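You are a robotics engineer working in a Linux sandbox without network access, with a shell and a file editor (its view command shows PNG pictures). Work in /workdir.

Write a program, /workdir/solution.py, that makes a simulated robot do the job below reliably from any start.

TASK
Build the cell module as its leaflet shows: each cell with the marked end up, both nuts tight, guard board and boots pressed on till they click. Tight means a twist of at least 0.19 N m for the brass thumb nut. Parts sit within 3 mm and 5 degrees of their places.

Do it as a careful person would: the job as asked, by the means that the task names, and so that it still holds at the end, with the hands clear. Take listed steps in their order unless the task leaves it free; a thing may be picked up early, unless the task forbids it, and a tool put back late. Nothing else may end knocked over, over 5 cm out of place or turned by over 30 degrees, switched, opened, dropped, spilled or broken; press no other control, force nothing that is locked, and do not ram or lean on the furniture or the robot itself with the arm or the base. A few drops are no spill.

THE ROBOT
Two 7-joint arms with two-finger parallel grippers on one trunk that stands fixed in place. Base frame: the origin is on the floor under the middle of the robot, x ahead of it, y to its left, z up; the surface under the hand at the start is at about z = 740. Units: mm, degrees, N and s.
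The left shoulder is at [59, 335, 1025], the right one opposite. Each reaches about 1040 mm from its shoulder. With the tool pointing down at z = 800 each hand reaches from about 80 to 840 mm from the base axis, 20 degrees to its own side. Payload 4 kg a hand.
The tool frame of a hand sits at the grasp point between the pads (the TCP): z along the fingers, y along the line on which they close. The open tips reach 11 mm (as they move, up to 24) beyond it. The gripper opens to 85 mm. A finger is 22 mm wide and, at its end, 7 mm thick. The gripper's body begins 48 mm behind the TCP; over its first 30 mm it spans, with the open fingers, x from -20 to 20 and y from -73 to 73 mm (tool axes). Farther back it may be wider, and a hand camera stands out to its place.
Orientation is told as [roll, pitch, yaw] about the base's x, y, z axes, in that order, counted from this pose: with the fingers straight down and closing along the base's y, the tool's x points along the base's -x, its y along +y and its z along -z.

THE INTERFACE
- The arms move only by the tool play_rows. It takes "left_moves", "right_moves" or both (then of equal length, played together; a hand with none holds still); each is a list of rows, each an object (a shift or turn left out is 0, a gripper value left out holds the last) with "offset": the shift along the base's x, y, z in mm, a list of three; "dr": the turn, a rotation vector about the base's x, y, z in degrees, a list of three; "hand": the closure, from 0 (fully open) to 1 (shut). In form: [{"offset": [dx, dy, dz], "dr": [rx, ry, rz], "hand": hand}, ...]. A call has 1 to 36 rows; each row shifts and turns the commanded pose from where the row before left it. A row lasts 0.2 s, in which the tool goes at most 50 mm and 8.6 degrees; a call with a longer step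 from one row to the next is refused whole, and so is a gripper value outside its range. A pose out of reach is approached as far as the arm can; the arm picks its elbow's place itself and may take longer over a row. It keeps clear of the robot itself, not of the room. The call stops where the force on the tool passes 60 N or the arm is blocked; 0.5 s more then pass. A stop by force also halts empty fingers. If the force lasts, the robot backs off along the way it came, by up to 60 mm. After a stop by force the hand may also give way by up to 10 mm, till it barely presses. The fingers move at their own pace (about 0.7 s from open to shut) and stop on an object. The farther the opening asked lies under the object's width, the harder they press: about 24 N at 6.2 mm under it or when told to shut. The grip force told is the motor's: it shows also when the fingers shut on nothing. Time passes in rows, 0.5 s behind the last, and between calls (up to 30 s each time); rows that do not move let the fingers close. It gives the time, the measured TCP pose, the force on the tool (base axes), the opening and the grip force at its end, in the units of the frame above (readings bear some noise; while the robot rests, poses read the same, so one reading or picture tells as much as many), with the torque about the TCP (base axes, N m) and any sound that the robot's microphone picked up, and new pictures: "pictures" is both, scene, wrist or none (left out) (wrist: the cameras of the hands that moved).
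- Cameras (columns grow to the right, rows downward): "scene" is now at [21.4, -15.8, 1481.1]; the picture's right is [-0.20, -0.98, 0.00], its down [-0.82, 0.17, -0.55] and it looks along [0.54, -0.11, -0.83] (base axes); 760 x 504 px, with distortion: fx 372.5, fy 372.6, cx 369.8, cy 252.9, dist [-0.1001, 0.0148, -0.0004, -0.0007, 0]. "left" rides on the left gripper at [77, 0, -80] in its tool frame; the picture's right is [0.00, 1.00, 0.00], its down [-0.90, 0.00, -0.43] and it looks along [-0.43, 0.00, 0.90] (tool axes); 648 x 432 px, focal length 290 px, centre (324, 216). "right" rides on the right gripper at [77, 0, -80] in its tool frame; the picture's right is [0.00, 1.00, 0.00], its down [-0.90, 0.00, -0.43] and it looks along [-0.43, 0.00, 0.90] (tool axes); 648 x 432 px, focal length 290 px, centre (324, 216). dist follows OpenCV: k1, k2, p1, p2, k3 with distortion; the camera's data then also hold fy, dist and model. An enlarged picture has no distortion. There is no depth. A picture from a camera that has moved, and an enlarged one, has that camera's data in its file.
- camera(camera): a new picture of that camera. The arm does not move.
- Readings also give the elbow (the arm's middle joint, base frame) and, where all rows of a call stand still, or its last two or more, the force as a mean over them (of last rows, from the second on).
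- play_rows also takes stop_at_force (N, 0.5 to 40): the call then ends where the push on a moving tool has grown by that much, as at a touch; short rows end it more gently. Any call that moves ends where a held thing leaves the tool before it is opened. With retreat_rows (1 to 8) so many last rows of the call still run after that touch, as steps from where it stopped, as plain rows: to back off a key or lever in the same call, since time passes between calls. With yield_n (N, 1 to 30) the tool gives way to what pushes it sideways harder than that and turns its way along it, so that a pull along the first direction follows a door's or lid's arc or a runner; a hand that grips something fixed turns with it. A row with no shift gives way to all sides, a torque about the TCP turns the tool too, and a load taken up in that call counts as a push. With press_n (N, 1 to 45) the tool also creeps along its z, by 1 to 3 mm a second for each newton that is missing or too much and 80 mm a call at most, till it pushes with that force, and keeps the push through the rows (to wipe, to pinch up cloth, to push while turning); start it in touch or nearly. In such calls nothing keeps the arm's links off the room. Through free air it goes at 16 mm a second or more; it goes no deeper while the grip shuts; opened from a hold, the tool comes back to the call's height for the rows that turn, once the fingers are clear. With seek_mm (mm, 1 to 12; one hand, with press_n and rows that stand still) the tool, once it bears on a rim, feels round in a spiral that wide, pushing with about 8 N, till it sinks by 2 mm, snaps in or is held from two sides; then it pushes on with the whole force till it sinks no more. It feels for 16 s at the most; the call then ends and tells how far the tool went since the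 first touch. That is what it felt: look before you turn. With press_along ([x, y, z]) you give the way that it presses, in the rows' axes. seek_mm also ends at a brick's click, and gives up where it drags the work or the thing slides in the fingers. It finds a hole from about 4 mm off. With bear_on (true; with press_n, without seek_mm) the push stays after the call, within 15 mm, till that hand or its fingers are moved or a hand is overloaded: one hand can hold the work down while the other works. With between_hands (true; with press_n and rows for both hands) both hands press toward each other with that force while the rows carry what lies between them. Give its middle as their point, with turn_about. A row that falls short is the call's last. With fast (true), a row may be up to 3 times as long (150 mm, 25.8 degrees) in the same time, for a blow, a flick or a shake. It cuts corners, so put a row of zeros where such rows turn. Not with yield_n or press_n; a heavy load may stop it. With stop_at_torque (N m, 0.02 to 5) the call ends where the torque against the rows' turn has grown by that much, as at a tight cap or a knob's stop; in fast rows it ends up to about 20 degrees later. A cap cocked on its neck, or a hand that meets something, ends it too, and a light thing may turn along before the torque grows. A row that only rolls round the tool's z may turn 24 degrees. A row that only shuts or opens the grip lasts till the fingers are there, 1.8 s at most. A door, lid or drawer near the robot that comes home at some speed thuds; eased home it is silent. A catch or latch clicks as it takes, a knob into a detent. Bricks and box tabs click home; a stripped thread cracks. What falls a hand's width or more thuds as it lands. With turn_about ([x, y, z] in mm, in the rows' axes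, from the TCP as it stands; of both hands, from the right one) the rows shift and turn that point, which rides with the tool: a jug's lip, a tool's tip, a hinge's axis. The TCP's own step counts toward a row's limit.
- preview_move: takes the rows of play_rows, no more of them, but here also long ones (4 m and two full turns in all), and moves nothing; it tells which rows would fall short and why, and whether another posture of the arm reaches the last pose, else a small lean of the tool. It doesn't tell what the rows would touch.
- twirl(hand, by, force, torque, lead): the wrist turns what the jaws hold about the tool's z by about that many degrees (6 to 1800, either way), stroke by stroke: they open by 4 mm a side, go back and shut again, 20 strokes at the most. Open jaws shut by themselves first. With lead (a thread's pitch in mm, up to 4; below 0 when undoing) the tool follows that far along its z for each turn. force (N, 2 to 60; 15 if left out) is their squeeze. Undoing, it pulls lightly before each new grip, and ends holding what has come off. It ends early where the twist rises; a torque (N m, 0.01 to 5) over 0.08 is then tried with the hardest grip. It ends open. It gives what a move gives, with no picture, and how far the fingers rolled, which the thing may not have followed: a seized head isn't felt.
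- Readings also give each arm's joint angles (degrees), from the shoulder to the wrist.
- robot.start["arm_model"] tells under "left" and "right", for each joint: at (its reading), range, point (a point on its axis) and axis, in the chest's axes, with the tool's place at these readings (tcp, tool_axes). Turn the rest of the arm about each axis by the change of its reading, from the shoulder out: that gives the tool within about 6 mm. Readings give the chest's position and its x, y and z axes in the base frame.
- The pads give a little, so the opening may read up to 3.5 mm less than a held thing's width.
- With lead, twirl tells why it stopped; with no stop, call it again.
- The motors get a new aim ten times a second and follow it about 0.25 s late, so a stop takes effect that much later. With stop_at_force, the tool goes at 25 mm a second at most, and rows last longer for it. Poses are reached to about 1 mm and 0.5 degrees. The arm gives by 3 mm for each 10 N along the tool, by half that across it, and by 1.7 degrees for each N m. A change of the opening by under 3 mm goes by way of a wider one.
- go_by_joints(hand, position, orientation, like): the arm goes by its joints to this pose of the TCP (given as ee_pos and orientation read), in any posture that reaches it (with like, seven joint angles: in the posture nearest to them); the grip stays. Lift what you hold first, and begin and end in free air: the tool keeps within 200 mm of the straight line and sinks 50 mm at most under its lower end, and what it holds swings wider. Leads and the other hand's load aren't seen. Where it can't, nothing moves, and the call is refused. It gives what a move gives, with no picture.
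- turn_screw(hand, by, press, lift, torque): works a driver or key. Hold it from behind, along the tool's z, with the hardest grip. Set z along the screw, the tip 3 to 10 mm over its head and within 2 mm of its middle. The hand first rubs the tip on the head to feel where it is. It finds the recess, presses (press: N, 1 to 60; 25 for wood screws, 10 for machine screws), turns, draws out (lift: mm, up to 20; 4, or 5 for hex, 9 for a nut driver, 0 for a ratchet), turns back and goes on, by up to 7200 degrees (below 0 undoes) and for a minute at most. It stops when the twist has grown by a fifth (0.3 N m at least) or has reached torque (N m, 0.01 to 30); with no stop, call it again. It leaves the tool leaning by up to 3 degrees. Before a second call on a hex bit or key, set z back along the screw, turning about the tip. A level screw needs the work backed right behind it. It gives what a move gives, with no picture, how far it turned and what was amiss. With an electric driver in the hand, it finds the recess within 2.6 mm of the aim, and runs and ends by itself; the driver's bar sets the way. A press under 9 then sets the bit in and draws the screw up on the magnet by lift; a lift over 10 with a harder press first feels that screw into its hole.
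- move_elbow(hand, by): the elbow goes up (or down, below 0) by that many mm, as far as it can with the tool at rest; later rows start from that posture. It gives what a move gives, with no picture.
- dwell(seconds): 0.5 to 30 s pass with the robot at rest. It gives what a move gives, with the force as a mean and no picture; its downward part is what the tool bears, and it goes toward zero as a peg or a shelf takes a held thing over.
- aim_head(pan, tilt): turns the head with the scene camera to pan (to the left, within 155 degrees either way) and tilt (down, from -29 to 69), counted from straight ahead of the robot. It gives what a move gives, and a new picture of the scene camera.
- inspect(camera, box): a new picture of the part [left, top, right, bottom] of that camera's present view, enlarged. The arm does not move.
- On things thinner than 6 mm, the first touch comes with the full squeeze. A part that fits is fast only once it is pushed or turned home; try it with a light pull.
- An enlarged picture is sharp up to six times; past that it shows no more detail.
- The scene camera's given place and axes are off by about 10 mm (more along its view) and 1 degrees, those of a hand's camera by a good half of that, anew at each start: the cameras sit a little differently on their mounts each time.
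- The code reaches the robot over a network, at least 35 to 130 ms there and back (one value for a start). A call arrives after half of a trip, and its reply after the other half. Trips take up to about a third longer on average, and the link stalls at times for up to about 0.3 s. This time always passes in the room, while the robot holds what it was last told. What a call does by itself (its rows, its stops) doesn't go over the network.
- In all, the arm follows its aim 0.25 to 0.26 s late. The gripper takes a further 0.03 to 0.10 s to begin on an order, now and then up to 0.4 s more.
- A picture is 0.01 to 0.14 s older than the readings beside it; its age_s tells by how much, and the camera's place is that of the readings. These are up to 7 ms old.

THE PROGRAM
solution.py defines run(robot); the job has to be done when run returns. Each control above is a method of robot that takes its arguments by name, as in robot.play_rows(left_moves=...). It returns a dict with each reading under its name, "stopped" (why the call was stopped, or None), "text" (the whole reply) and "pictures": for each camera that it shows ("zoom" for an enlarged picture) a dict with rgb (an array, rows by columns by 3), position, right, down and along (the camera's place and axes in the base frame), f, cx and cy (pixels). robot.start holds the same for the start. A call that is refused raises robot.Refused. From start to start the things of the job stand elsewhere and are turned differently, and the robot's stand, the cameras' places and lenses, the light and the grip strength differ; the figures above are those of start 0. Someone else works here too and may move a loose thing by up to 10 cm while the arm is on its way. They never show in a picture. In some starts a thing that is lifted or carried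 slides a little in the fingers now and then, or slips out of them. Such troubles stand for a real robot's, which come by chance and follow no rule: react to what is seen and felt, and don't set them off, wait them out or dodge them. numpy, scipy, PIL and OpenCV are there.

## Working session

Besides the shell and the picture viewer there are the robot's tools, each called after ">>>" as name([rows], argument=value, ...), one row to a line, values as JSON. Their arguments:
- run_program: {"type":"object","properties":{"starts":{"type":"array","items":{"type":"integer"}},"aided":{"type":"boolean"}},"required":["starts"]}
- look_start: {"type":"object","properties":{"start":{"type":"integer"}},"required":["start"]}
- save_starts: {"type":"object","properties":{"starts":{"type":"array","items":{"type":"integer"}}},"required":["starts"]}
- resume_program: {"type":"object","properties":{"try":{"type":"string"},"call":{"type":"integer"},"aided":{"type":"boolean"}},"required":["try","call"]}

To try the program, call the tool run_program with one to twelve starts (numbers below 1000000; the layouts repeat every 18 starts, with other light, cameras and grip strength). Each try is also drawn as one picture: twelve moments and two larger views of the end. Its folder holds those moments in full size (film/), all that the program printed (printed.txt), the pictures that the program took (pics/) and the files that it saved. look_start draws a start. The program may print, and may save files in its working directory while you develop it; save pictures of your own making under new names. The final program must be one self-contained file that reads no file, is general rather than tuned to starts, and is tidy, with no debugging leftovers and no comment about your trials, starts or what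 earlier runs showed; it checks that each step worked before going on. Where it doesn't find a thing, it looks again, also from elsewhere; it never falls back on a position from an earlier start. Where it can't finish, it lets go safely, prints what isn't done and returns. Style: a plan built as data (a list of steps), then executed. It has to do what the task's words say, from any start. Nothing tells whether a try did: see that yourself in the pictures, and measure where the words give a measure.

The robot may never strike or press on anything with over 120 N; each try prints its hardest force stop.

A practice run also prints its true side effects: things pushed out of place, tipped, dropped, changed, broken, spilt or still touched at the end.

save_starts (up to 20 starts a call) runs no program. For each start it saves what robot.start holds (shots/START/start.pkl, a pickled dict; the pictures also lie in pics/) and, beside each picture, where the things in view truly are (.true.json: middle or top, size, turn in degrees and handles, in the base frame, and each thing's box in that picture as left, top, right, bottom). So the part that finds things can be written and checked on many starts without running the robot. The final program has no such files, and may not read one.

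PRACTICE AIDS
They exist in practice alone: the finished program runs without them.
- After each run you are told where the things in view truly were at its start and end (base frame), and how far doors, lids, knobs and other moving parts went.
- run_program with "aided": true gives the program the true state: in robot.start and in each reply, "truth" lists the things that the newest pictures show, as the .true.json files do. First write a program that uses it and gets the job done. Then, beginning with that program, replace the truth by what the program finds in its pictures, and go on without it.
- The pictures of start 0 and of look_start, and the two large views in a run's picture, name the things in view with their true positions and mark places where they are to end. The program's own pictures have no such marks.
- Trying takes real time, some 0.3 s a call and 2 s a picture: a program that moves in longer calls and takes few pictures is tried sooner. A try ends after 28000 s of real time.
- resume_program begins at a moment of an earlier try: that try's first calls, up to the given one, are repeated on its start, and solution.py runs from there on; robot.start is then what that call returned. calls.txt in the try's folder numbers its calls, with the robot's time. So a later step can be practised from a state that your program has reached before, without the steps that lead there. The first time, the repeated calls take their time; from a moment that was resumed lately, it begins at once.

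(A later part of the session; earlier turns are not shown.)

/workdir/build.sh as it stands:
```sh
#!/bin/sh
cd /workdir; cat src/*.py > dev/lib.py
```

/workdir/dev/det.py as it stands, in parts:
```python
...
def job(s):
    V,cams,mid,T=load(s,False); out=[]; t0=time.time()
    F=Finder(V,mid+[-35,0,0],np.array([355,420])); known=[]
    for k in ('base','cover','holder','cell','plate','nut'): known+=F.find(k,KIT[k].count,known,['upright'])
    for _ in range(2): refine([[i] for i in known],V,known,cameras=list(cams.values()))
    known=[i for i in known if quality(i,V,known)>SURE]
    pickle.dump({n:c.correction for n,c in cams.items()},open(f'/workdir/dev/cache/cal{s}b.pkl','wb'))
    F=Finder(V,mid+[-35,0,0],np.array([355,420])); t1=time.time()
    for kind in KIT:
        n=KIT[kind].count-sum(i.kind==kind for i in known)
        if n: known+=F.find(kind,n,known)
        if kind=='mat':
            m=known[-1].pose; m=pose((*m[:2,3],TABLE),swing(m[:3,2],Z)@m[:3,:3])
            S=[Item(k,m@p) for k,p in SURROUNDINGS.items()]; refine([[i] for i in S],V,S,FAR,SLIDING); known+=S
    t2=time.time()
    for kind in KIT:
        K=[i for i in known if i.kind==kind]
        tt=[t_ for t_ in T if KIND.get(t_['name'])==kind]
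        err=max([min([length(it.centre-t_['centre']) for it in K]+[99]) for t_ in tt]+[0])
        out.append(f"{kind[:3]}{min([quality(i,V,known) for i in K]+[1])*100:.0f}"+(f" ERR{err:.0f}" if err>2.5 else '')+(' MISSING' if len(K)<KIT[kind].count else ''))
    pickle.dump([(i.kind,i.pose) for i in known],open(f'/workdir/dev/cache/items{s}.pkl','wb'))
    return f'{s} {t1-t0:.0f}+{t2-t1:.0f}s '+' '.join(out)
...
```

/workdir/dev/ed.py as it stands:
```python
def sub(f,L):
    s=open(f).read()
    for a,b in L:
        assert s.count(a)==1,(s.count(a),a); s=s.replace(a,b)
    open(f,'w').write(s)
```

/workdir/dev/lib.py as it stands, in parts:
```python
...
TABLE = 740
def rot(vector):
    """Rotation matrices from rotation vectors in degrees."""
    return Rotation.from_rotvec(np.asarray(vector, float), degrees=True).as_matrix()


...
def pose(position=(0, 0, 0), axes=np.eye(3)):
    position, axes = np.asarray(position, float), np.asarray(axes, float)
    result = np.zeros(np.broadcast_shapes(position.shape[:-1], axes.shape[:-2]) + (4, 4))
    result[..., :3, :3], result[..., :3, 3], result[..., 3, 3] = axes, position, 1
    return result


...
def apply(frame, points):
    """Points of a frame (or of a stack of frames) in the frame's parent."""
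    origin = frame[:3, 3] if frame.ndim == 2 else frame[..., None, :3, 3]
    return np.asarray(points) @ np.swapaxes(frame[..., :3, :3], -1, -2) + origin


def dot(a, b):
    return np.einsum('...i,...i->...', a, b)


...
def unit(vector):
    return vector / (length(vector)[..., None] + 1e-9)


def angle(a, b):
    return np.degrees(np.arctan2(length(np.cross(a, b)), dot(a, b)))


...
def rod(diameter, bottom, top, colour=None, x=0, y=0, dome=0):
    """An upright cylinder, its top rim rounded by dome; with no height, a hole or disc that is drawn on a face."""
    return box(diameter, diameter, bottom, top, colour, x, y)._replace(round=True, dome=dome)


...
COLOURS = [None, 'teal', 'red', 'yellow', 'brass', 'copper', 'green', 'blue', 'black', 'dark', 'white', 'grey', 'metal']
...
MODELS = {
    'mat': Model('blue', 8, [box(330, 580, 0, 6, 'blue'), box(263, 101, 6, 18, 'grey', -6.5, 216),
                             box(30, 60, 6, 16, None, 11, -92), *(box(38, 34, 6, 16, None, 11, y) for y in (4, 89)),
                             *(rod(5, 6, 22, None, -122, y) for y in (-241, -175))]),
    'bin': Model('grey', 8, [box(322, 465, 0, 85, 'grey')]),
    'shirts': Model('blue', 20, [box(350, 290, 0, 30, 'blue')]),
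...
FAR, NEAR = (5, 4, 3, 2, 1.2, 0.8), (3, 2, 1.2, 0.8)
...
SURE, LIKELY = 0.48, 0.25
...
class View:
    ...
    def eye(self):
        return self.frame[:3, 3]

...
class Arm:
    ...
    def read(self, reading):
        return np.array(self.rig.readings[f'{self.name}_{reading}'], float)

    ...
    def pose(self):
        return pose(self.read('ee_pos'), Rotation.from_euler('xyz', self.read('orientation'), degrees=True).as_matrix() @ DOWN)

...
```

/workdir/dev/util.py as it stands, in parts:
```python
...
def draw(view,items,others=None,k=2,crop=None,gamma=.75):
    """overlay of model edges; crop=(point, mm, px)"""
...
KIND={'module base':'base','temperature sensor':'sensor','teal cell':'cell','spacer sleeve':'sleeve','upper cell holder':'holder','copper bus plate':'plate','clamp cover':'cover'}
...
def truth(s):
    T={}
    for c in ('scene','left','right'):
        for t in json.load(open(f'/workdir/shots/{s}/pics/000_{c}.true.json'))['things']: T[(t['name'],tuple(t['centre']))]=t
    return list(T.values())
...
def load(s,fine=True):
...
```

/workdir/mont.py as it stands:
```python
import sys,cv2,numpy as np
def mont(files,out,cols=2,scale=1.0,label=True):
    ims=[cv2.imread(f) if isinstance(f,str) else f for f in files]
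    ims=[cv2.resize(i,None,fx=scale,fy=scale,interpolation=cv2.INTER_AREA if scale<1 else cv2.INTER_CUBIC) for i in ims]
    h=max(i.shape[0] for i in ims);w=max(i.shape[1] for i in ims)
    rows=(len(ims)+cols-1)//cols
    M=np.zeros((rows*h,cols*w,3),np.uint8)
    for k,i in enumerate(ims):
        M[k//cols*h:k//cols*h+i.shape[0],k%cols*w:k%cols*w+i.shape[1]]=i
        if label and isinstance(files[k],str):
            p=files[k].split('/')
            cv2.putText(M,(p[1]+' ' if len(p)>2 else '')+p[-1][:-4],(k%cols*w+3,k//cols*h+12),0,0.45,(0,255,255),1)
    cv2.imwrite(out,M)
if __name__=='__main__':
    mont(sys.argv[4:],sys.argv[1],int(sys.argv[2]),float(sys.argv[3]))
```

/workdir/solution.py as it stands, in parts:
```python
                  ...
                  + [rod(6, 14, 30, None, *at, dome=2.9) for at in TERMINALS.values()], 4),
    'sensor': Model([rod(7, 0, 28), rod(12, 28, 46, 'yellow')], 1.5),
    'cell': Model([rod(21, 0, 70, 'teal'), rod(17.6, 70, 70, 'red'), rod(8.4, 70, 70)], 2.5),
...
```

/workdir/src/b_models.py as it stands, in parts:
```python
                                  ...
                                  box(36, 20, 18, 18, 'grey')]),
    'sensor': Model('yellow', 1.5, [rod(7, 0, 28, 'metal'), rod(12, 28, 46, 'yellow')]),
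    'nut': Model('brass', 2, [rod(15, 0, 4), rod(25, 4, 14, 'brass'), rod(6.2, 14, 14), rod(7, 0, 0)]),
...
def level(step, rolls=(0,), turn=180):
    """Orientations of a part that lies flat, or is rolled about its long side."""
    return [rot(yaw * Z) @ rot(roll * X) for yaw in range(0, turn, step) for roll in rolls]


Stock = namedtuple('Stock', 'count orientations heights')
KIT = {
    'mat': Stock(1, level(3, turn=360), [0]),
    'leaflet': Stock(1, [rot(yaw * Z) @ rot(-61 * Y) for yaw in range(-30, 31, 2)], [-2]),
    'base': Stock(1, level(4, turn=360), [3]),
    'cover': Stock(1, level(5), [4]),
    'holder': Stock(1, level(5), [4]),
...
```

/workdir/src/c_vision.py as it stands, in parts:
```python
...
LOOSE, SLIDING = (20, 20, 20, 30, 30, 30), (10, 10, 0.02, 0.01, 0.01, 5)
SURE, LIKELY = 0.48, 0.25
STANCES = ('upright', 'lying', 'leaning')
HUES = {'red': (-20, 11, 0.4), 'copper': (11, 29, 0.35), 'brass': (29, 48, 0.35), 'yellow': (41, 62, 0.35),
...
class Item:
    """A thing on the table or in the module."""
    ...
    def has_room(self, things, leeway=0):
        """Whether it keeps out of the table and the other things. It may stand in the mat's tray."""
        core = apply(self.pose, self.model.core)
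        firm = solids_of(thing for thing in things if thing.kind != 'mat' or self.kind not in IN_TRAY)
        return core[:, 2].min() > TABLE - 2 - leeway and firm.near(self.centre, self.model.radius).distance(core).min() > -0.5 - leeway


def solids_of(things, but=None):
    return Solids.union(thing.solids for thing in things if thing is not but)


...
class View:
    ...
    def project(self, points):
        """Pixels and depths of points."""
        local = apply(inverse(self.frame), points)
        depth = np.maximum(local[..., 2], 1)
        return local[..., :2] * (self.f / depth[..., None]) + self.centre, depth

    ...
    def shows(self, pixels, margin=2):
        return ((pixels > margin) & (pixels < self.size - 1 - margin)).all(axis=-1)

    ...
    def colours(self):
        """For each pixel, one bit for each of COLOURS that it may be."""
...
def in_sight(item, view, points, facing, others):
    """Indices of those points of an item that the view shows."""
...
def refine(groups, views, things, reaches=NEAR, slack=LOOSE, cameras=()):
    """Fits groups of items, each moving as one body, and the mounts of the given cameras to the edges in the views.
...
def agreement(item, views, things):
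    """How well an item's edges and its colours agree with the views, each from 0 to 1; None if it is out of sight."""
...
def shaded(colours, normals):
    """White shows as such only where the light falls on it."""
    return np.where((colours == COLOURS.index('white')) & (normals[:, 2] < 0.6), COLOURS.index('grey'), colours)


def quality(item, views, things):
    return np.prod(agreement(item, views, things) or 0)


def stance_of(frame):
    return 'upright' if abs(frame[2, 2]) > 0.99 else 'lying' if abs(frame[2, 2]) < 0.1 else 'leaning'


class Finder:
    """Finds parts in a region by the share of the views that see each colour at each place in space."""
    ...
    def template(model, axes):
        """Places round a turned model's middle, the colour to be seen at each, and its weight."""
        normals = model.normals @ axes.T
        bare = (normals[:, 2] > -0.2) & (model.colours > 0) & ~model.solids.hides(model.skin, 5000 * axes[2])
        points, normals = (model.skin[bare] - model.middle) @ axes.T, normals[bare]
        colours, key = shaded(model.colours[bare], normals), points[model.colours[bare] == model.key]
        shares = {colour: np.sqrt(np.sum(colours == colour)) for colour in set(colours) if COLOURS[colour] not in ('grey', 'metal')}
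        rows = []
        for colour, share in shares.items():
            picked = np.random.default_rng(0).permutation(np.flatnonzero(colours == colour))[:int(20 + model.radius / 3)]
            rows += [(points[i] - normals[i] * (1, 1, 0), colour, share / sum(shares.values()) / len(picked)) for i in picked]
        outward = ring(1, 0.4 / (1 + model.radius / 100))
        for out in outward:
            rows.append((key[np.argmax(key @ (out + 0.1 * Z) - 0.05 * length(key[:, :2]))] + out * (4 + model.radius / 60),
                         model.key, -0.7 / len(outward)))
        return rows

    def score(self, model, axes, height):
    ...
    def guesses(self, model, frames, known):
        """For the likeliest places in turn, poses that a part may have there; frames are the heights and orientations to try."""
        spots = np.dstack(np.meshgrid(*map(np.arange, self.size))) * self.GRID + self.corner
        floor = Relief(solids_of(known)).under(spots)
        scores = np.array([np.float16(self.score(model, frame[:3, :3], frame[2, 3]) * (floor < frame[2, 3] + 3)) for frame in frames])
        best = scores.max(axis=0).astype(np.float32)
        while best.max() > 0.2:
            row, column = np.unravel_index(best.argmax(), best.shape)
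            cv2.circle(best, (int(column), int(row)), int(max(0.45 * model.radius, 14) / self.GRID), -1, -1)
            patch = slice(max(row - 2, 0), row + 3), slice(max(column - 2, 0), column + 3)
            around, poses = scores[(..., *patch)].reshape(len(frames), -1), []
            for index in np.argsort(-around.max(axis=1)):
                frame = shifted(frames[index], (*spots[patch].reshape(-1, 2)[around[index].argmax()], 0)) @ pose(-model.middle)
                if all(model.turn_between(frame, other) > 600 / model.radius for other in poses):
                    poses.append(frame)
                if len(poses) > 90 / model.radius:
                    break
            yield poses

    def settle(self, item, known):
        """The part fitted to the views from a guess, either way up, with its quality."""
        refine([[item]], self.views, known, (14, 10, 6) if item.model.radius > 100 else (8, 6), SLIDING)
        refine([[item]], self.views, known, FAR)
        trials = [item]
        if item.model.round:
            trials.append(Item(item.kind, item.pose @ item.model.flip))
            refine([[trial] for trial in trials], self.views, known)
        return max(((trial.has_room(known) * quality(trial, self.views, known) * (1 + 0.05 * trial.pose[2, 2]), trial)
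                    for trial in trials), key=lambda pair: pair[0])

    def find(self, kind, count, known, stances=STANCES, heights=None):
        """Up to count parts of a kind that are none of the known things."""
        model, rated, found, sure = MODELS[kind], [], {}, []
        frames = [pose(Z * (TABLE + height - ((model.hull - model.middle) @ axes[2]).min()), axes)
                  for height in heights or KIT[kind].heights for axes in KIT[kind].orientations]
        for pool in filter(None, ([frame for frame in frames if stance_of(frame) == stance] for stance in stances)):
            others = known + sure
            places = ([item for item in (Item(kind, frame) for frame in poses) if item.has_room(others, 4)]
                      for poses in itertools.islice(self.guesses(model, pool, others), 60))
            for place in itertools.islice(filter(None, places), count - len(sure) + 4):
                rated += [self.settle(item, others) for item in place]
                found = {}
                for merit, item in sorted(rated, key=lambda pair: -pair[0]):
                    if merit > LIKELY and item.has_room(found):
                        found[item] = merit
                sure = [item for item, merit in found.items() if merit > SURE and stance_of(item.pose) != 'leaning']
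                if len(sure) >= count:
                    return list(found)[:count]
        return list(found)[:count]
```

```bash
cd /workdir && cat > dev/det2.py <<'EOF'
from util import *
# quality of the true things, per colour
def detail(item,views,things):
    model,others=item.model,solids_of(things,item)
    skin,normals=apply(item.pose,model.skin),model.normals@item.pose[:3,:3].T
    C,H=[],[]
    for view in views:
        samples=in_sight(item,view,skin,(dot(normals,unit(view.eye-skin))>0.3)&(model.colours>0),others)
        c,r=np.round(view.project(skin[samples])[0]).astype(int).T
        C.append(model.colours[samples]); H.append(view.colours[r,c]>>shaded(model.colours,normals)[samples]&1)
    C,H=np.concatenate(C),np.concatenate(H)
    return {COLOURS[c]:(round(float(H[C==c].mean()),2),int((C==c).sum())) for c in set(C)}
ims=[]
for s in map(int,sys.argv[1:]):
    V,cams,mid,T=load(s)
    F=Finder(V,mid+[-35,0,0],np.array([355,420]))
    items=[]
    for t in T:
        k=KIND.get(t['name'])
        if k in('cell','sensor'):
            items.append(Item(k,pose(np.array(t['centre'])-MODELS[k].middle)))
    for it in items:
        refine([[it]],V,items,FAR)
        fl=Item(it.kind,it.pose@it.model.flip); o=[i for i in items if i is not it]
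        print(s,it.kind,it.centre,np.array(agreement(it,V,o)),detail(it,V,o),np.array(agreement(fl,V,o)),detail(fl,V,o))
        vs=[v for v in V if v.shows(v.project(it.centre)[0],10)]
        for v in (vs*3)[-4:]: ims.append(draw(v,[],crop=(it.centre,it.model.radius*2.8,130)))
mont(ims,'/workdir/pics/m.png',12)
EOF
cd dev && ulimit -v 2500000; timeout 500 python det2.py 18 25
```

```text
18 sensor [545.82  96.2  769.08] [0.7  0.31] {'yellow': (0.98, 661), 'metal': (0.08, 322)} [0.12 0.05] {'yellow': (0.06, 563), 'metal': (0.05, 431)}
18 cell [415.24 150.59 774.88] [0.54 0.92] {'teal': (0.92, 621), 'red': (0.94, 67)} [0.51 0.35] {'teal': (0.92, 621), 'metal': (0.15, 79)}
18 cell [616.4 150.  780.7] [0.53 0.82] {'teal': (0.77, 651), 'red': (0.97, 120)} [0.49 0.33] {'teal': (0.77, 651), 'metal': (0.17, 144)}
18 cell [509.56 150.52 780.7 ] [0.51 0.21] {'teal': (0.83, 779), 'red': (0.0, 135)} [0.56 0.87] {'teal': (0.83, 779), 'metal': (1.0, 163)}
18 cell [668.93 205.89 780.31] [0.49 0.21] {'teal': (0.82, 570), 'red': (0.0, 100)} [0.53 0.86] {'teal': (0.82, 570), 'metal': (1.0, 120)}
18 cell [562.68 150.67 780.75] [0.55 0.82] {'teal': (0.78, 805), 'red': (0.96, 126)} [0.52 0.32] {'teal': (0.78, 805), 'metal': (0.16, 150)}
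18 cell [616.25 205.26 780.82] [0.54 0.79] {'teal': (0.74, 770), 'red': (0.97, 111)} [0.51 0.31] {'teal': (0.74, 770), 'metal': (0.17, 133)}
18 cell [563.15 205.56 780.7 ] [0.5 0.2] {'teal': (0.77, 770), 'red': (0.0, 98)} [0.55 0.83] {'teal': (0.77, 770), 'metal': (1.0, 118)}
18 cell [669.16 150.65 780.23] [0.52 0.21] {'teal': (0.82, 524), 'red': (0.0, 100)} [0.57 0.86] {'teal': (0.82, 524), 'metal': (1.0, 120)}
25 sensor [566.76 -80.85 769.33] [0.72 0.29] {'yellow': (0.99, 846), 'metal': (0.06, 445)} [0.13 0.05] {'yellow': (0.05, 715), 'metal': (0.05, 588)}
25 cell [440.61 193.81 775.66] [0.58 0.9 ] {'teal': (0.88, 625), 'red': (0.95, 60)} [0.56 0.35] {'teal': (0.88, 625), 'metal': (0.17, 72)}
25 cell [616.42 149.85 780.78] [0.56 0.81] {'teal': (0.75, 661), 'red': (0.98, 120)} [0.53 0.32] {'teal': (0.75, 661), 'metal': (0.17, 144)}
25 cell [509.69 150.25 780.61] [0.57 0.21] {'teal': (0.83, 774), 'red': (0.0, 140)} [0.62 0.87] {'teal': (0.83, 774), 'metal': (1.0, 168)}
25 cell [668.48 205.3  780.54] [0.52 0.21] {'teal': (0.8, 604), 'red': (0.0, 100)} [0.57 0.85] {'teal': (0.8, 604), 'metal': (1.0, 120)}
25 cell [568.89  31.19 781.1 ] [0.68 0.94] {'teal': (0.93, 994), 'red': (0.98, 119)} [0.66 0.36] {'teal': (0.93, 994), 'metal': (0.16, 143)}
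25 cell [616.08 205.17 780.88] [0.58 0.82] {'teal': (0.78, 779), 'red': (0.97, 117)} [0.54 0.32] {'teal': (0.78, 779), 'metal': (0.17, 141)}
25 cell [562.62 205.58 780.53] [0.52 0.2 ] {'teal': (0.76, 808), 'red': (0.0, 98)} [0.57 0.82] {'teal': (0.76, 808), 'metal': (1.0, 118)}
25 cell [669.32 150.48 780.45] [0.53 0.21] {'teal': (0.83, 513), 'red': (0.0, 100)} [0.57 0.87] {'teal': (0.83, 513), 'metal': (1.0, 120)}
```

View /workdir/pics/m.png

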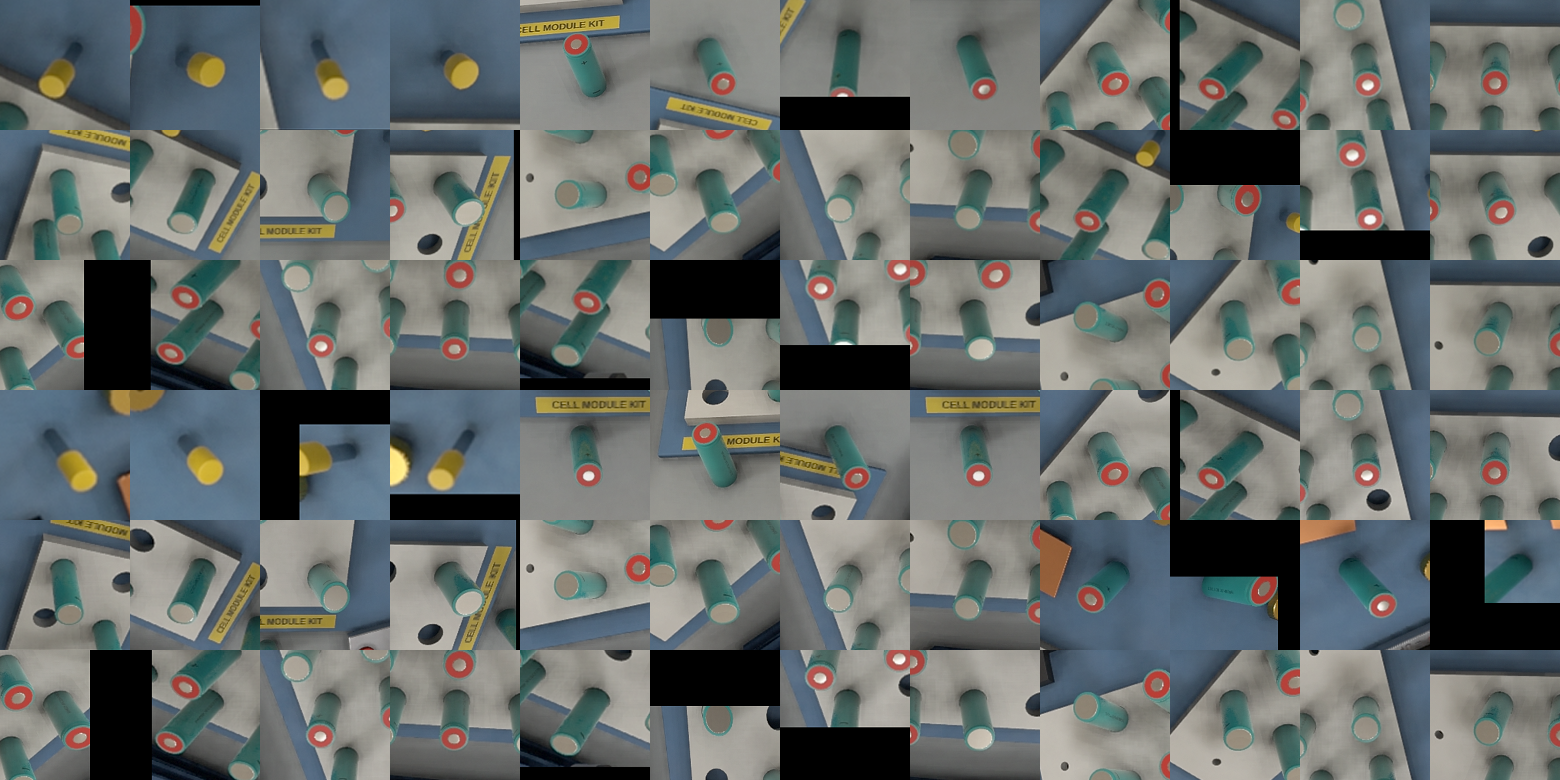

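```bash
cd /workdir && python - <<'EOF'
import sys; sys.path.insert(0,'dev')
from ed import sub
sub('src/b_models.py',[("rod(7, 0, 28, 'metal')","rod(7, 0, 28)")])
sub('dev/det.py',[("for k in ('base','cover','holder','cell','plate','nut'): known+=F.find(k,KIT[k].count,known,['upright'])","for k in ('mat','base','cover','holder','cell','plate','nut'): known+=F.find(k,KIT[k].count,known,['upright'])"),
("known=[i for i in known if quality(i,V,known)>SURE]","known=[]")])
EOF
./build.sh; cd dev; ulimit -v 2500000; timeout 560 python det.py 18 21 22 24 25 29 30 31 32 35 3 5 12 14 4 13
```

```text
18 12+17s mat54 lea61 bas54 cov52 hol76 cel51 pla70 boa51 sen72 nut47 red80 bla70 sle65multiprocessing.pool.RemoteTraceback: 
"""
Traceback (most recent call last):
  File "/workdir/dev/det.py", line 15, in job
    m=known[-1].pose; m=pose((*m[:2,3],TABLE),swing(m[:3,2],Z)@m[:3,:3])
      ~~~~~^^^^
IndexError: list index out of range
"""

The above exception was the direct cause of the following exception:

Traceback (most recent call last):
  File "/workdir/dev/det.py", line 26, in <module>
    for r in Pool(2,maxtasksperchild=1).imap(job,[int(a) for a in sys.argv[1:]]): print(r,flush=True)
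             ~~~~~~~~~~~~~~~~~~~~~~~~~~~~~~~^^^^^^^^^^^^^^^^^^^^^^^^^^^^^^^^^^^^
IndexError: list index out of range
```

```bash
cd /workdir && cat > dev/det1.py <<'EOF'
from util import *
ims=[]
for arg in sys.argv[1:]:
    s,kind=arg.split(':'); s=int(s); V,cams,mid,T=load(s)
    items=[Item(*k) for k in pickle.load(open(f'/workdir/dev/cache/items{s}.pkl','rb'))]
    F=Finder(V,mid+[-35,0,0],np.array([355,420]))
    order=list(KIT); known=[i for i in items if (i.kind not in order and kind!='mat') or (i.kind in order and order.index(i.kind)<order.index(kind))]
    n=KIT[kind].count
    old=F.settle
    def settle(item,known):
        c0=item.centre; a0=angle(item.pose[:3,2],Z)
        q,it=old(item,known); print('   guess',c0,round(a0),'->',it.centre,round(angle(it.pose[:3,2],Z)),round(np.degrees(np.arctan2(it.pose[1,0],it.pose[0,0]))),it.has_room(known),np.array(agreement(it,V,known))); return q,it
    F.settle=settle
    for it in F.find(kind,n,known)[max(0,n-2):]:
        vs=[v for v in V if v.shows(v.project(it.centre)[0],10)]
        print(s,kind,it.centre,round(angle(it.pose[:3,2],Z)),np.array(agreement(it,V,known)),len(vs))
        for v in (vs*3)[-3:]: ims.append(draw(v,[it],crop=(it.centre,it.model.radius*2.8,160)))
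if ims: mont(ims,'/workdir/pics/m.png',12)
EOF
cd dev; ulimit -v 2500000; timeout 500 python det1.py 21:mat 22:mat 24:mat
```

```text
   guess [ 615.5 -141.   751. ] 0 -> [ 616.19 -141.44  753.26] 1 -3 True [0.16 0.74]
   guess [ 640.5 -291.   751. ] 0 -> [ 642.48 -285.91  753.57] 0 173 True [0.09 0.7 ]
   guess [ 470.5 -173.5  751. ] 0 -> [ 468.76 -173.41  749.72] 1 55 True [0.05 0.67]
   guess [ 758.  -198.5  751. ] 0 -> [ 756.2  -196.3   750.07] 0 -75 True [0.07 0.62]
   guess [570.5  -3.5 751. ] 0 -> [572.32  -4.09 753.73] 1 6 True [0.06 0.39]
   guess [ 676.5 -136.   751. ] 0 -> [ 674.76 -138.18  750.56] 0 0 True [0.44 0.77]
   guess [ 689. -281.  751.] 0 -> [ 686.47 -276.44  752.06] 0 171 True [0.08 0.7 ]
   guess [ 521.5 -153.5  751. ] 0 -> [ 517.7  -146.74  752.01] 1 55 True [0.07 0.65]
   guess [614.   4. 751.] 0 -> [612.69   6.06 753.18] 0 0 True [0.08 0.3 ]
   guess [ 754. -426.  751.] 0 -> [ 758.43 -425.16  750.52] 1 -158 True [0.06 0.57]
22 mat [ 674.76 -138.18  750.56] 0 [0.44 0.77] 10
   guess [626.5 -88.5 751. ] 0 -> [624.84 -88.44 750.93] 0 0 True [0.44 0.69]
   guess [ 644. -236.  751.] 0 -> [ 645.54 -230.59  751.27] 0 167 True [0.08 0.62]
   guess [ 519.  -328.5  751. ] 0 -> [ 519.29 -327.36  751.94] 1 129 True [0.05 0.63]
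   guess [ 471.5 -103.5  751. ] 0 -> [ 469.16 -100.48  750.69] 0 54 True [0.07 0.56]
   guess [ 731.5 -371.   751. ] 0 -> [ 734.02 -370.69  749.98] 1 -153 True [0.07 0.59]
24 mat [624.84 -88.44 750.93] 0 [0.44 0.69] 10
```

```bash
cd /workdir && python - <<'EOF'
import sys; sys.path.insert(0,'dev')
from ed import sub
sub('src/b_models.py',[("Stock = namedtuple('Stock', 'count orientations heights')","Stock = namedtuple('Stock', 'count orientations heights sure', defaults=[0.46])"),
("'mat': Stock(1, level(3, turn=360), [0]),","'mat': Stock(1, level(2, turn=360), [0], 0.3),")])
sub('src/c_vision.py',[("SURE, LIKELY = 0.48, 0.25\n",""),
("merit > LIKELY and","merit > 0.55 * KIT[kind].sure and"),("merit > SURE and","merit > KIT[kind].sure and"),
("(14, 10, 6) if item.model.radius > 100","(16, 12, 12, 8, 8, 6) if item.model.radius > 100")])
sub('dev/det.py',[("        if kind=='mat':\n","        if kind=='mat':\n            if not known: return f'{s} NO MAT'\n")])
EOF
./build.sh; cd dev; ulimit -v 2500000; timeout 560 python det.py 18 21 22 24 25 29 30 31 32 35 3 5 12 14 4 13 0 7 11 17
```

```text
18 12+16s mat54 lea61 bas54 cov52 hol76 cel51 pla70 boa51 sen72 nut47 red79 bla71 sle65
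21 11+21s mat53 lea60 bas51 cov53 hol69 cel42 pla67 boa47 sen63 nut46 red68 bla63 sle63
22 12+13s mat56 lea59 bas61 cov64 hol78 cel60 pla76 boa59 sen62 nut50 red73 bla61 sle71
24 12+13s mat55 lea65 bas66 cov59 hol80 cel55 pla77 boa56 sen64 nut51 red77 bla70 sle72
25 13+12s mat57 lea63 bas60 cov50 hol77 cel52 pla73 boa54 sen74 nut48 red75 bla66 sle79
29 12+27s mat56 lea64 bas66 cov57 hol80 cel53 pla75 boa57 sen62 nut56 red72 bla66 sle73
30 12+13s mat52 lea63 bas63 cov65 hol77 cel51 pla73 boa58 sen74 nut54 red77 bla70 sle65
31 12+20s mat57 lea64 bas60 cov58 hol82 cel62 pla78 boa54 sen68 nut48 red61 bla73 sle71
32 11+26s mat57 lea69 bas65 cov70 hol82 cel55 ERR52 MISSING pla79 boa62 sen70 nut58 red73 bla75 sle77
35 12+12s mat51 lea62 bas64 cov53 hol78 cel53 pla75 boa62 sen60 nut55 red66 bla71 sle69
3 13+17s mat52 lea61 bas63 cov59 hol79 cel40 ERR3 pla73 boa57 sen57 nut53 red71 bla71 sle67
5 10+12s mat58 lea67 bas71 cov61 hol85 cel67 pla81 boa59 sen66 nut56 red80 bla72 sle71
12 14+16s mat51 lea54 bas56 cov59 hol65 cel48 ERR51 MISSING pla69 boa55 sen58 nut52 red64 bla67 sle52
14 11+27s mat53 lea53 bas62 cov55 hol75 cel44 ERR53 MISSING pla73 boa55 sen53 nut55 red61 bla57 sle65
4 10+12s mat53 lea56 bas58 ERR3 cov59 hol79 cel58 pla73 boa59 sen61 nut55 red66 bla66 sle68
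13 10+22s mat51 lea54 bas59 cov52 hol73 cel52 ERR53 MISSING pla69 boa60 sen61 nut53 red60 bla69 sle64 ERR4
0 11+19s mat54 lea64 bas70 cov60 hol79 cel49 ERR53 MISSING pla73 boa59 sen64 nut61 red73 bla70 sle64
7 12+28s mat48 lea40 bas56 cov51 hol60 cel34 ERR3 pla64 boa44 sen65 nut47 red53 bla51 sle58
11 11+24s mat48 lea48 bas54 cov49 hol68 cel40 ERR4 pla65 boa46 sen41 nut46 red50 bla35 sle58 ERR3
17 10+17s mat54 lea52 bas63 cov52 hol71 cel62 pla73 boa50 sen65 nut48 red54 bla55 sle58
```

```bash
cd /workdir/dev; ulimit -v 2500000; timeout 500 python det1.py 32:cell 13:cell 0:cell; python - <<'EOF'
from util import *
for s in (14,13,0):
    for t in truth(s):
        if 'cell' in t['name'] and 'holder' not in t['name']: print(s,t['centre'],{k:v for k,v in t.items() if k not in('name','centre','box')})
EOF
```

```text
   guess [416.5 336.5 778. ] 180 -> [423.73 338.94 780.59] 177 95 True [0.15 0.64]
   guess [669. 249. 778.] 180 -> [669.53 250.13 780.33] 179 92 True [0.63 0.98]
   guess [669.  306.5 778. ] 180 -> [668.12 305.05 780.54] 179 76 True [0.64 0.95]
   guess [406.5 336.5 778. ] 180 -> [403.58 339.72 780.69] 172 141 True [0.14 0.73]
   guess [426.5 336.5 778. ] 180 -> [428.69 338.67 780.6 ] 176 119 True [0.16 0.64]
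   guess [564. 304. 778.] 180 -> [563.25 305.76 780.82] 179 -167 True [0.67 0.94]
   guess [511.5 251.5 778. ] 180 -> [509.91 249.72 780.54] 179 176 True [0.64 0.94]
   guess [621.5 316.5 778. ] 180 -> [619.74 319.2  779.09] 178 -92 True [0.18 0.51]
   guess [614.  246.5 778. ] 180 -> [616.42 249.74 780.54] 1 -107 True [0.61 0.9 ]
   guess [564.  251.5 778. ] 0 -> [562.91 251.01 780.66] 1 54 True [0.65 0.94]
   guess [396.5 326.5 778. ] 180 -> [388.88 326.63 784.8 ] 179 -98 True [0.11 0.6 ]
   guess [411.5 326.5 778. ] 180 -> [417.26 325.33 781.89] 169 -174 True [0.13 0.66]
   guess [414.   336.5  753.42] 90 -> [413.24 338.07 751.23] 89 -89 True [0.63 0.93]
   guess [411.5  334.   753.42] 90 -> [413.43 334.61 753.17] 82 152 True [0.38 0.3 ]
   guess [416.5  334.   753.42] 90 -> [413.02 337.47 750.13] 89 -128 True [0.18 0.68]
   guess [401.5  334.   753.42] 90 -> [413.23 338.08 751.18] 89 -90 True [0.63 0.96]
   guess [404.   334.   753.42] 90 -> [411.31 331.69 751.05] 90 -120 True [0.19 0.67]
   guess [401.5  339.   753.42] 90 -> [392.51 342.41 759.51] 77 129 True [0.08 0.52]
   guess [424.   336.5  753.42] 90 -> [420.91 338.55 749.35] 92 -90 True [0.39 0.39]
   guess [424.   334.   753.42] 90 -> [425.98 336.38 753.13] 93 -123 True [0.11 0.64]
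   guess [424.   329.   753.42] 90 -> [416.85 328.88 748.64] 94 -152 True [0.24 0.65]
   guess [411.5  326.5  753.42] 90 -> [414.87 328.39 755.47] 98 -75 True [0.29 0.63]
   guess [414.   326.5  753.42] 90 -> [413.23 329.2  752.34] 93 111 True [0.26 0.29]
   guess [406.5  324.   753.42] 90 -> [404.41 323.31 757.17] 95 -104 True [0.07 0.55]
   guess [401.5  321.5  753.42] 90 -> [396.44 312.27 759.4 ] 94 -140 True [0.07 0.48]
   guess [399.   324.   753.42] 90 -> [406.52 325.46 751.6 ] 92 -107 True [0.18 0.54]
   guess [401.5  324.   753.42] 90 -> [408.71 328.1  753.46] 100 -154 True [0.23 0.71]
   guess [434.   351.5  753.42] 90 -> [433.9  357.67 751.83] 88 151 True [0.17 0.45]
   guess [429.   346.5  753.42] 90 -> [427.34 356.66 752.05] 85 154 True [0.17 0.42]
   guess [429.   346.5  753.42] 90 -> [432.   349.8  754.57] 93 -46 True [0.11 0.43]
   guess [619.   316.5  779.51] 165 -> [619.06 314.33 779.99] 168 167 True [0.23 0.6 ]
   guess [616.5  319.   778.52] 150 -> [618.66 317.3  778.02] 146 115 True [0.23 0.51]
   guess [614.   311.5  769.53] 120 -> [615.58 311.14 765.1 ] 120 -153 True [0.15 0.53]
   guess [621.5  299.   778.52] 150 -> [621.7  301.19 772.51] 151 155 True [0.16 0.57]
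   guess [616.5  299.   778.52] 150 -> [615.04 300.89 778.82] 157 -40 True [0.21 0.49]
   guess [619.   301.5  775.12] 135 -> [615.5  296.11 773.78] 131 1 True [0.15 0.51]
   guess [606.5  311.5  778.52] 150 -> [606.21 310.78 778.11] 149 59 True [0.19 0.51]
   guess [606.5  301.5  778.52] 150 -> [607.35 301.91 780.47] 156 -136 True [0.22 0.57]
   guess [611.5  311.5  779.51] 165 -> [617.17 311.93 781.04] 163 106 True [0.25 0.61]
   guess [609.   316.5  779.51] 165 -> [608.13 313.34 779.52] 167 -167 True [0.21 0.5 ]
   guess [609.   316.5  778.52] 150 -> [606.8  313.76 780.01] 147 124 True [0.16 0.52]
   guess [609.   316.5  775.12] 135 -> [608.1  317.19 777.75] 140 134 True [0.16 0.45]
   guess [621.5  326.5  775.12] 135 -> [621.33 327.14 776.03] 132 92 True [0.18 0.53]
   guess [616.5  326.5  762.13] 105 -> [615.37 330.4  761.34] 71 100 True [0.21 0.37]
   guess [614.   326.5  778.52] 150 -> [616.6  324.84 779.34] 138 101 True [0.23 0.5 ]
32 cell [668.12 305.05 780.54] 179 [0.64 0.95] 5
   guess [599.  -68.5 778. ] 180 -> [598.9  -67.87 780.33] 0 -110 True [0.7  0.95]
   guess [671.5 199.  778. ] 180 -> [669.52 200.2  780.49] 179 -139 True [0.64 0.98]
   guess [281.5 146.5 778. ] 0 -> [280.24 145.05 776.88] 1 -139 True [0.67 0.96]
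   guess [671.5 256.5 778. ] 180 -> [669.28 255.58 780.91] 179 158 True [0.64 0.98]
   guess [564. 199. 778.] 0 -> [563.46 199.87 780.4 ] 1 -38 True [0.56 0.93]
   guess [561.5 254.  778. ] 180 -> [563.19 254.94 780.33] 179 135 True [0.66 0.97]
   guess [264.  156.5 778. ] 180 -> [260.56 157.04 759.56] 179 -132 False [0.45 0.93]
   guess [509. 199. 778.] 180 -> [510.29 200.11 781.1 ] 179 115 True [0.66 0.99]
   guess [584. -66. 778.] 180 -> [576.78 -65.3  786.2 ] 1 -43 True [0.23 0.07]
   guess [676.5 266.5 778. ] 180 -> [680.6  267.59 779.83] 174 33 True [0.22 0.44]
   guess [271.5 141.5 778. ] 180 -> [280.24 145.05 776.88] 1 41 True [0.67 0.96]
   guess [571.5 266.5 778. ] 180 -> [588.32 268.24 779.39] 168 -165 True [0.26 0.55]
   guess [261.5  154.   753.42] 90 -> [260.31 163.75 774.4 ] 81 104 False [0.1  0.45]
   guess [269.   174.   753.42] 90 -> [268.78 163.4  747.69] 93 -14 True [0.03 0.26]
   guess [691.5  279.   753.42] 90 -> [697.44 265.7  737.93] 94 113 False [0.28 0.02]
   guess [259.   144.   753.42] 90 -> [251.78 146.83 745.42] 91 -17 False [0.07 0.25]
   guess [256.5  154.   753.42] 90 -> [253.16 154.19 759.38] 101 -70 False [0.12 0.51]
   guess [254.   154.   753.42] 90 -> [244.81 166.69 751.17] 124 159 False [0.45 0.5 ]
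   guess [606.5  264.   779.51] 165 -> [595.71 251.68 784.82] 142 82 True [0.11 0.39]
   guess [609.   264.   778.52] 150 -> [611.2  259.69 772.28] 152 151 True [0.15 0.54]
   guess [611.5  259.   778.52] 150 -> [616.15 255.71 777.52] 153 31 True [0.27 0.27]
   guess [619.   246.5  778.52] 150 -> [618.54 240.68 787.62] 158 -71 True [0.12 0.46]
   guess [614.   251.5  778.52] 150 -> [615.8  256.35 782.19] 148 -69 True [0.15 0.37]
   guess [616.5  251.5  769.53] 120 -> [621.42 257.91 770.01] 119 134 True [0.22 0.37]
   guess [296.5  134.   779.51] 165 -> [289.96 139.5  785.38] 172 2 False [0.25 0.75]
   guess [604.   251.5  775.12] 135 -> [598.95 248.93 782.06] 137 -139 True [0.17 0.36]
   guess [601.5  254.   779.51] 165 -> [609.53 255.89 779.9 ] 162 121 True [0.19 0.51]
   guess [604.   246.5  778.52] 150 -> [605.66 243.17 786.01] 150 -93 True [0.11 0.5 ]
   guess [616.5  264.   779.51] 165 -> [619.23 263.8  779.46] 164 60 True [0.13 0.65]
   guess [624.   264.   778.52] 150 -> [615.85 256.19 778.74] 150 45 True [0.17 0.44]
   guess [616.5  266.5  778.52] 150 -> [616.43 265.75 768.79] 141 130 True [0.1  0.34]
13 cell [563.46 199.87 780.4 ] 1 [0.56 0.93] 4
   guess [414. 149. 778.] 0 -> [415.02 150.09 774.83] 1 13 True [0.61 0.93]
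   guess [669. 149. 778.] 180 -> [669.51 150.44 780.05] 179 60 True [0.57 0.94]
   guess [671.5 206.5 778. ] 180 -> [668.93 205.01 780.06] 180 100 True [0.63 0.95]
   guess [614. 149. 778.] 180 -> [615.05 150.17 780.85] 1 -51 True [0.52 0.91]
   guess [561.5 204.  778. ] 180 -> [562.86 204.24 780.47] 179 -138 True [0.64 0.96]
   guess [509. 149. 778.] 180 -> [509.99 149.29 780.69] 179 -161 True [0.68 0.96]
   guess [564. 149. 778.] 0 -> [562.89 149.64 780.66] 0 57 True [0.55 0.93]
   guess [661.5 209.  778. ] 180 -> [668.92 205.   780.08] 180 104 True [0.63 0.96]
   guess [676.5 161.5 778. ] 180 -> [685.71 163.66 780.43] 175 154 True [0.15 0.42]
   guess [569.  216.5 778. ] 180 -> [569.66 222.39 767.08] 178 168 False [0.17 0.6 ]
   guess [416.5 139.  778. ] 0 -> [415.02 150.08 774.83] 1 7 True [0.61 0.93]
   guess [676.5 216.5 778. ] 180 -> [680.23 218.43 779.73] 178 -113 True [0.21 0.44]
   guess [ 631.5  -163.5   753.42] 90 -> [ 632.35 -154.02  754.79] 91 -151 True [0.21 0.08]
   guess [ 626.5  -168.5   753.42] 90 -> [ 633.27 -174.99  753.88] 93 -150 True [0.22 0.05]
   guess [ 629.   -158.5   753.42] 90 -> [ 625.12 -152.06  748.84] 104 -177 False [0.11 0.01]
   guess [ 651.5  -161.    753.42] 90 -> [ 652.28 -169.18  749.89] 86 -5 True [0.27 0.2 ]
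   guess [ 646.5  -163.5   753.42] 90 -> [ 642.37 -169.31  753.95] 93 -166 True [0.3  0.24]
   guess [ 651.5  -156.    753.42] 90 -> [ 653.6  -152.26  751.25] 87 81 True [0.25 0.18]
   guess [629.   229.   753.42] 90 -> [629.34 225.61 751.72] 94 38 True [0.1  0.18]
   guess [629.   231.5  753.42] 90 -> [626.53 235.64 757.93] 92 179 True [0.06 0.12]
   guess [624.   229.   753.42] 90 -> [628.83 226.02 730.34] 113 122 False [0.1  0.25]
   guess [604.   211.5  779.51] 165 -> [597.59 202.57 784.03] 149 127 True [0.13 0.33]
   guess [609.   211.5  778.52] 150 -> [610.59 208.1  778.26] 153 95 True [0.2  0.57]
   guess [609.   206.5  778.52] 150 -> [614.37 204.58 778.64] 155 81 True [0.23 0.3 ]
   guess [609.   196.5  778.52] 150 -> [606.83 190.92 789.58] 150 -153 True [0.15 0.53]
   guess [604.   201.5  775.12] 135 -> [597.3  198.17 784.95] 140 159 True [0.12 0.37]
   guess [614.   194.   778.52] 150 -> [620.64 194.3  771.54] 134 -71 True [0.11 0.42]
   guess [621.5  194.   778.52] 150 -> [624.03 188.98 773.02] 146 -75 True [0.1  0.38]
   guess [619.   199.   778.52] 150 -> [620.19 202.61 780.46] 147 -155 True [0.11 0.3 ]
   guess [624.   194.   775.12] 135 -> [628.15 188.17 773.06] 132 -51 True [0.09 0.38]
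   guess [616.5  214.   779.51] 165 -> [618.16 210.81 769.35] 164 126 False [0.13 0.66]
   guess [621.5  209.   778.52] 150 -> [609.88 203.46 777.57] 139 13 True [0.2  0.47]
   guess [614.   216.5  778.52] 150 -> [613.68 219.2  773.99] 146 128 True [0.08 0.32]
   guess [629.   219.   775.12] 135 -> [639.3  226.94 768.69] 163 55 False [0.08 0.19]
   guess [634.   224.   762.13] 105 -> [634.62 222.27 759.2 ] 73 39 True [0.1  0.22]
   guess [636.5  219.   769.53] 120 -> [639.55 214.88 763.78] 64 21 True [0.1  0.25]
0 cell [615.05 150.17 780.85] 1 [0.52 0.91] 3
14 [413.0, 339.0, 751.0] {'size': [21.0, 21.0, 70.0], 'yaw': -93.0, 'tilt': 90, 'foot_top_z': [736.0, 765.0]}
14 [616.0, 250.0, 781.0] {'size': [21.0, 21.0, 70.0], 'yaw': 137.0, 'tilt': 0, 'foot_top_z': [746.0, 816.0]}
14 [510.0, 250.0, 781.0] {'size': [21.0, 21.0, 70.0], 'yaw': -176.0, 'tilt': 180, 'foot_top_z': [746.0, 816.0]}
14 [669.0, 305.0, 781.0] {'size': [21.0, 21.0, 70.0], 'yaw': -129.0, 'tilt': 180, 'foot_top_z': [746.0, 816.0]}
14 [563.0, 250.0, 781.0] {'size': [21.0, 21.0, 70.0], 'yaw': -82.0, 'tilt': 0, 'foot_top_z': [746.0, 816.0]}
14 [616.0, 305.0, 781.0] {'size': [21.0, 21.0, 70.0], 'yaw': -35.0, 'tilt': 0, 'foot_top_z': [746.0, 816.0]}
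14 [563.0, 305.0, 781.0] {'size': [21.0, 21.0, 70.0], 'yaw': 12.0, 'tilt': 180, 'foot_top_z': [746.0, 816.0]}
14 [669.0, 250.0, 781.0] {'size': [21.0, 21.0, 70.0], 'yaw': 59.0, 'tilt': 180, 'foot_top_z': [746.0, 816.0]}
13 [281.0, 145.0, 775.0] {'size': [21.0, 21.0, 70.0], 'yaw': -82.0, 'tilt': 0, 'foot_top_z': [740.0, 810.0]}
13 [599.0, -68.0, 781.0] {'size': [21.0, 21.0, 70.0], 'yaw': 24.0, 'tilt': 0, 'foot_top_z': [746.0, 816.0]}
13 [510.0, 200.0, 781.0] {'size': [21.0, 21.0, 70.0], 'yaw': -176.0, 'tilt': 180, 'foot_top_z': [746.0, 816.0]}
13 [669.0, 255.0, 781.0] {'size': [21.0, 21.0, 70.0], 'yaw': -129.0, 'tilt': 180, 'foot_top_z': [746.0, 816.0]}
13 [563.0, 200.0, 781.0] {'size': [21.0, 21.0, 70.0], 'yaw': -82.0, 'tilt': 0, 'foot_top_z': [746.0, 816.0]}
13 [616.0, 255.0, 781.0] {'size': [21.0, 21.0, 70.0], 'yaw': -35.0, 'tilt': 0, 'foot_top_z': [746.0, 816.0]}
13 [563.0, 255.0, 781.0] {'size': [21.0, 21.0, 70.0], 'yaw': 12.0, 'tilt': 180, 'foot_top_z': [746.0, 816.0]}
13 [669.0, 200.0, 781.0] {'size': [21.0, 21.0, 70.0], 'yaw': 59.0, 'tilt': 180, 'foot_top_z': [746.0, 816.0]}
0 [415.0, 150.0, 775.0] {'size': [21.0, 21.0, 70.0], 'yaw': 172.0, 'tilt': 0, 'foot_top_z': [740.0, 810.0]}
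0 [616.0, 150.0, 781.0] {'size': [21.0, 21.0, 70.0], 'yaw': 137.0, 'tilt': 0, 'foot_top_z': [746.0, 816.0]}
0 [510.0, 150.0, 781.0] {'size': [21.0, 21.0, 70.0], 'yaw': -176.0, 'tilt': 180, 'foot_top_z': [746.0, 816.0]}
0 [669.0, 205.0, 781.0] {'size': [21.0, 21.0, 70.0], 'yaw': -129.0, 'tilt': 180, 'foot_top_z': [746.0, 816.0]}
0 [563.0, 150.0, 781.0] {'size': [21.0, 21.0, 70.0], 'yaw': -82.0, 'tilt': 0, 'foot_top_z': [746.0, 816.0]}
0 [616.0, 205.0, 781.0] {'size': [21.0, 21.0, 70.0], 'yaw': -35.0, 'tilt': 0, 'foot_top_z': [746.0, 816.0]}
0 [563.0, 205.0, 781.0] {'size': [21.0, 21.0, 70.0], 'yaw': 12.0, 'tilt': 180, 'foot_top_z': [746.0, 816.0]}
0 [669.0, 150.0, 781.0] {'size': [21.0, 21.0, 70.0], 'yaw': 59.0, 'tilt': 180, 'foot_top_z': [746.0, 816.0]}
```

```bash
cd /workdir && python - <<'EOF'
import sys; sys.path.insert(0,'dev')
from ed import sub
s=open('src/c_vision.py').read()
i=s.index("    def find(self, kind")
s=s[:i]+'''    def find(self, kind, count, known, stances=STANCES, heights=None):
        """Up to count parts of a kind that are none of the known things, the best ones first."""
        model, stock, sure, likely = MODELS[kind], KIT[kind], [], []
        frames = [pose(Z * (TABLE + height - ((model.hull - model.middle) @ axes[2]).min()), axes)
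                  for height in heights or stock.heights for axes in stock.orientations]
        for pool in filter(None, ([frame for frame in frames if stance_of(frame) == stance] for stance in stances)):
            places = ([item for item in (Item(kind, frame) for frame in poses) if item.has_room(known + sure, 4)]
                      for poses in itertools.islice(self.guesses(model, pool, known + sure), 100))
            for place in itertools.islice(filter(None, places), count - len(sure) + 5):
                merit, item = max((self.settle(item, known + sure) for item in place), key=lambda pair: pair[0])
                if merit > stock.sure and stance_of(item.pose) != 'leaning':
                    sure.append(item)
                elif merit > 0.55 * stock.sure:
                    likely.append((merit, item))
                if len(sure) == count:
                    return sure
        for _, item in sorted(likely, key=lambda pair: -pair[0]):
            if len(sure) < count and item.has_room(sure):
                sure.append(item)
        return sure
'''
open('src/c_vision.py','w').write(s)
sub('src/c_vision.py',[("int(max(0.45 * model.radius, 14) / self.GRID)","int(max(0.25 * model.radius, 8) / self.GRID)"),
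(" if COLOURS[colour] not in ('grey', 'metal')}"," if COLOURS[colour] != 'grey'}")])
EOF
./build.sh; cd dev; ulimit -v 2500000; timeout 560 python det.py 18 21 22 24 25 29 30 31 32 35 3 5 12 14 4 13 0 7 11 17
```

```text
18 12+17s mat54 lea61 bas54 cov53 hol76 cel51 pla70 boa51 sen72 nut47 red79 bla69 sle65
21 11+20s mat48 lea60 bas51 cov53 hol69 cel46 ERR54 MISSING pla67 boa47 sen63 nut45 red68 bla64 sle63
22 12+14s mat56 lea59 bas61 cov64 hol78 cel60 pla76 boa59 sen63 nut49 red73 bla61 sle71
24 12+12s mat55 lea65 bas66 cov59 hol80 cel55 pla77 boa56 sen64 nut52 red78 bla70 sle72
25 12+17s mat57 lea63 bas60 cov51 hol77 cel53 pla73 boa54 sen73 nut48 red75 bla66 sle79
29 11+23s mat54 lea64 bas66 cov57 hol80 cel55 ERR53 MISSING pla75 boa57 sen47 ERR64 nut57 red72 bla66 sle73
30 11+14s mat52 lea63 bas63 cov65 hol77 cel51 pla73 boa58 sen73 nut55 red77 bla70 sle65
31 11+24s mat57 lea64 bas60 cov58 hol82 cel62 pla78 boa54 sen68 nut48 red61 bla72 sle69
32 12+29s mat53 lea69 bas65 cov70 hol82 cel58 ERR54 MISSING pla78 boa63 sen70 nut58 red74 bla76 sle77
35 12+13s mat51 lea62 bas64 cov53 hol78 cel53 pla75 boa62 sen60 nut55 red67 bla71 sle69
3 14+18s mat50 lea61 bas63 cov59 hol78 cel55 ERR53 MISSING pla74 boa57 sen58 nut54 red72 bla70 sle68
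5 12+17s mat57 lea67 bas72 cov61 hol85 cel67 ERR53 MISSING pla81 boa59 sen67 nut56 red80 bla72 sle71
12 13+15s mat51 lea54 bas57 cov59 hol65 cel48 ERR51 MISSING pla69 boa55 sen59 nut52 red65 bla67 sle52
14 10+22s mat50 lea53 bas62 cov55 hol75 cel48 ERR53 MISSING pla73 boa56 sen55 nut56 red59 bla57 sle65
4 10+13s mat53 lea55 bas58 ERR3 cov59 hol78 cel57 pla73 boa59 sen61 nut54 red67 bla65 sle67
13 11+23s mat51 lea55 bas60 cov52 hol73 cel52 ERR53 MISSING pla69 boa60 sen61 nut53 red60 bla68 sle64 ERR4
0 10+22s mat54 lea64 bas70 cov60 hol78 cel48 ERR53 MISSING pla73 boa61 sen64 nut61 red72 bla70 sle64
7 14+23s mat49 lea42 bas54 ERR3 cov56 ERR3 hol54 cel49 ERR3 pla56 boa41 sen61 nut45 red59 bla59 sle64 ERR5
11 12+27s mat48 lea49 bas55 cov48 hol63 cel44 ERR3 pla62 boa45 sen46 ERR61 nut46 red52 bla38 sle53
17 12+25s mat53 lea52 bas63 cov52 hol71 cel62 ERR52 MISSING pla73 boa50 sen64 nut49 red55 bla54 sle58
```

```bash
cd /workdir/dev; ulimit -v 2500000; cat > /tmp/t.py <<'EOF'
from util import *
ims=[]
for s in (32,21,0):
    V,cams,mid,T=load(s)
    c=np.array([t['centre'] for t in T if t['name']=='teal cell' and abs(t['centre'][0]-616)<3]); print(c)
    F=Finder(V,c.mean(0),np.array([90,90]))
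    for axes in (np.eye(3),rot(180*X)):
        for h in (778,781):
            sc=F.score(MODELS['cell'],axes,h)
            print(s,axes[2,2],h,sc.max(),[sc[int((p[1]-F.corner[1])/2.5+.5),int((p[0]-F.corner[0])/2.5+.5)] for p in c])
        ims.append(cv2.applyColorMap(cv2.resize(np.uint8(255*sc.clip(0,1)),(250,250),interpolation=0),cv2.COLORMAP_JET))
    vs=[v for v in V if v.shows(v.project(c[-1])[0],3)]; print(len(vs))
    for v in (vs*4)[:4]: ims.append(draw(v,[],crop=(c[-1],160,250)))
mont(ims,'/workdir/pics/m.png',6)
EOF
PYTHONPATH=. timeout 500 python /tmp/t.py
```

```text
Traceback (most recent call last):
  File "/tmp/t.py", line 1, in <module>
    from util import *
  File "/workdir/dev/util.py", line 5, in <module>
    from lib import *
  File "/workdir/dev/lib.py", line 12, in <module>
    import cv2
ModuleNotFoundError: No module named 'cv2'
```

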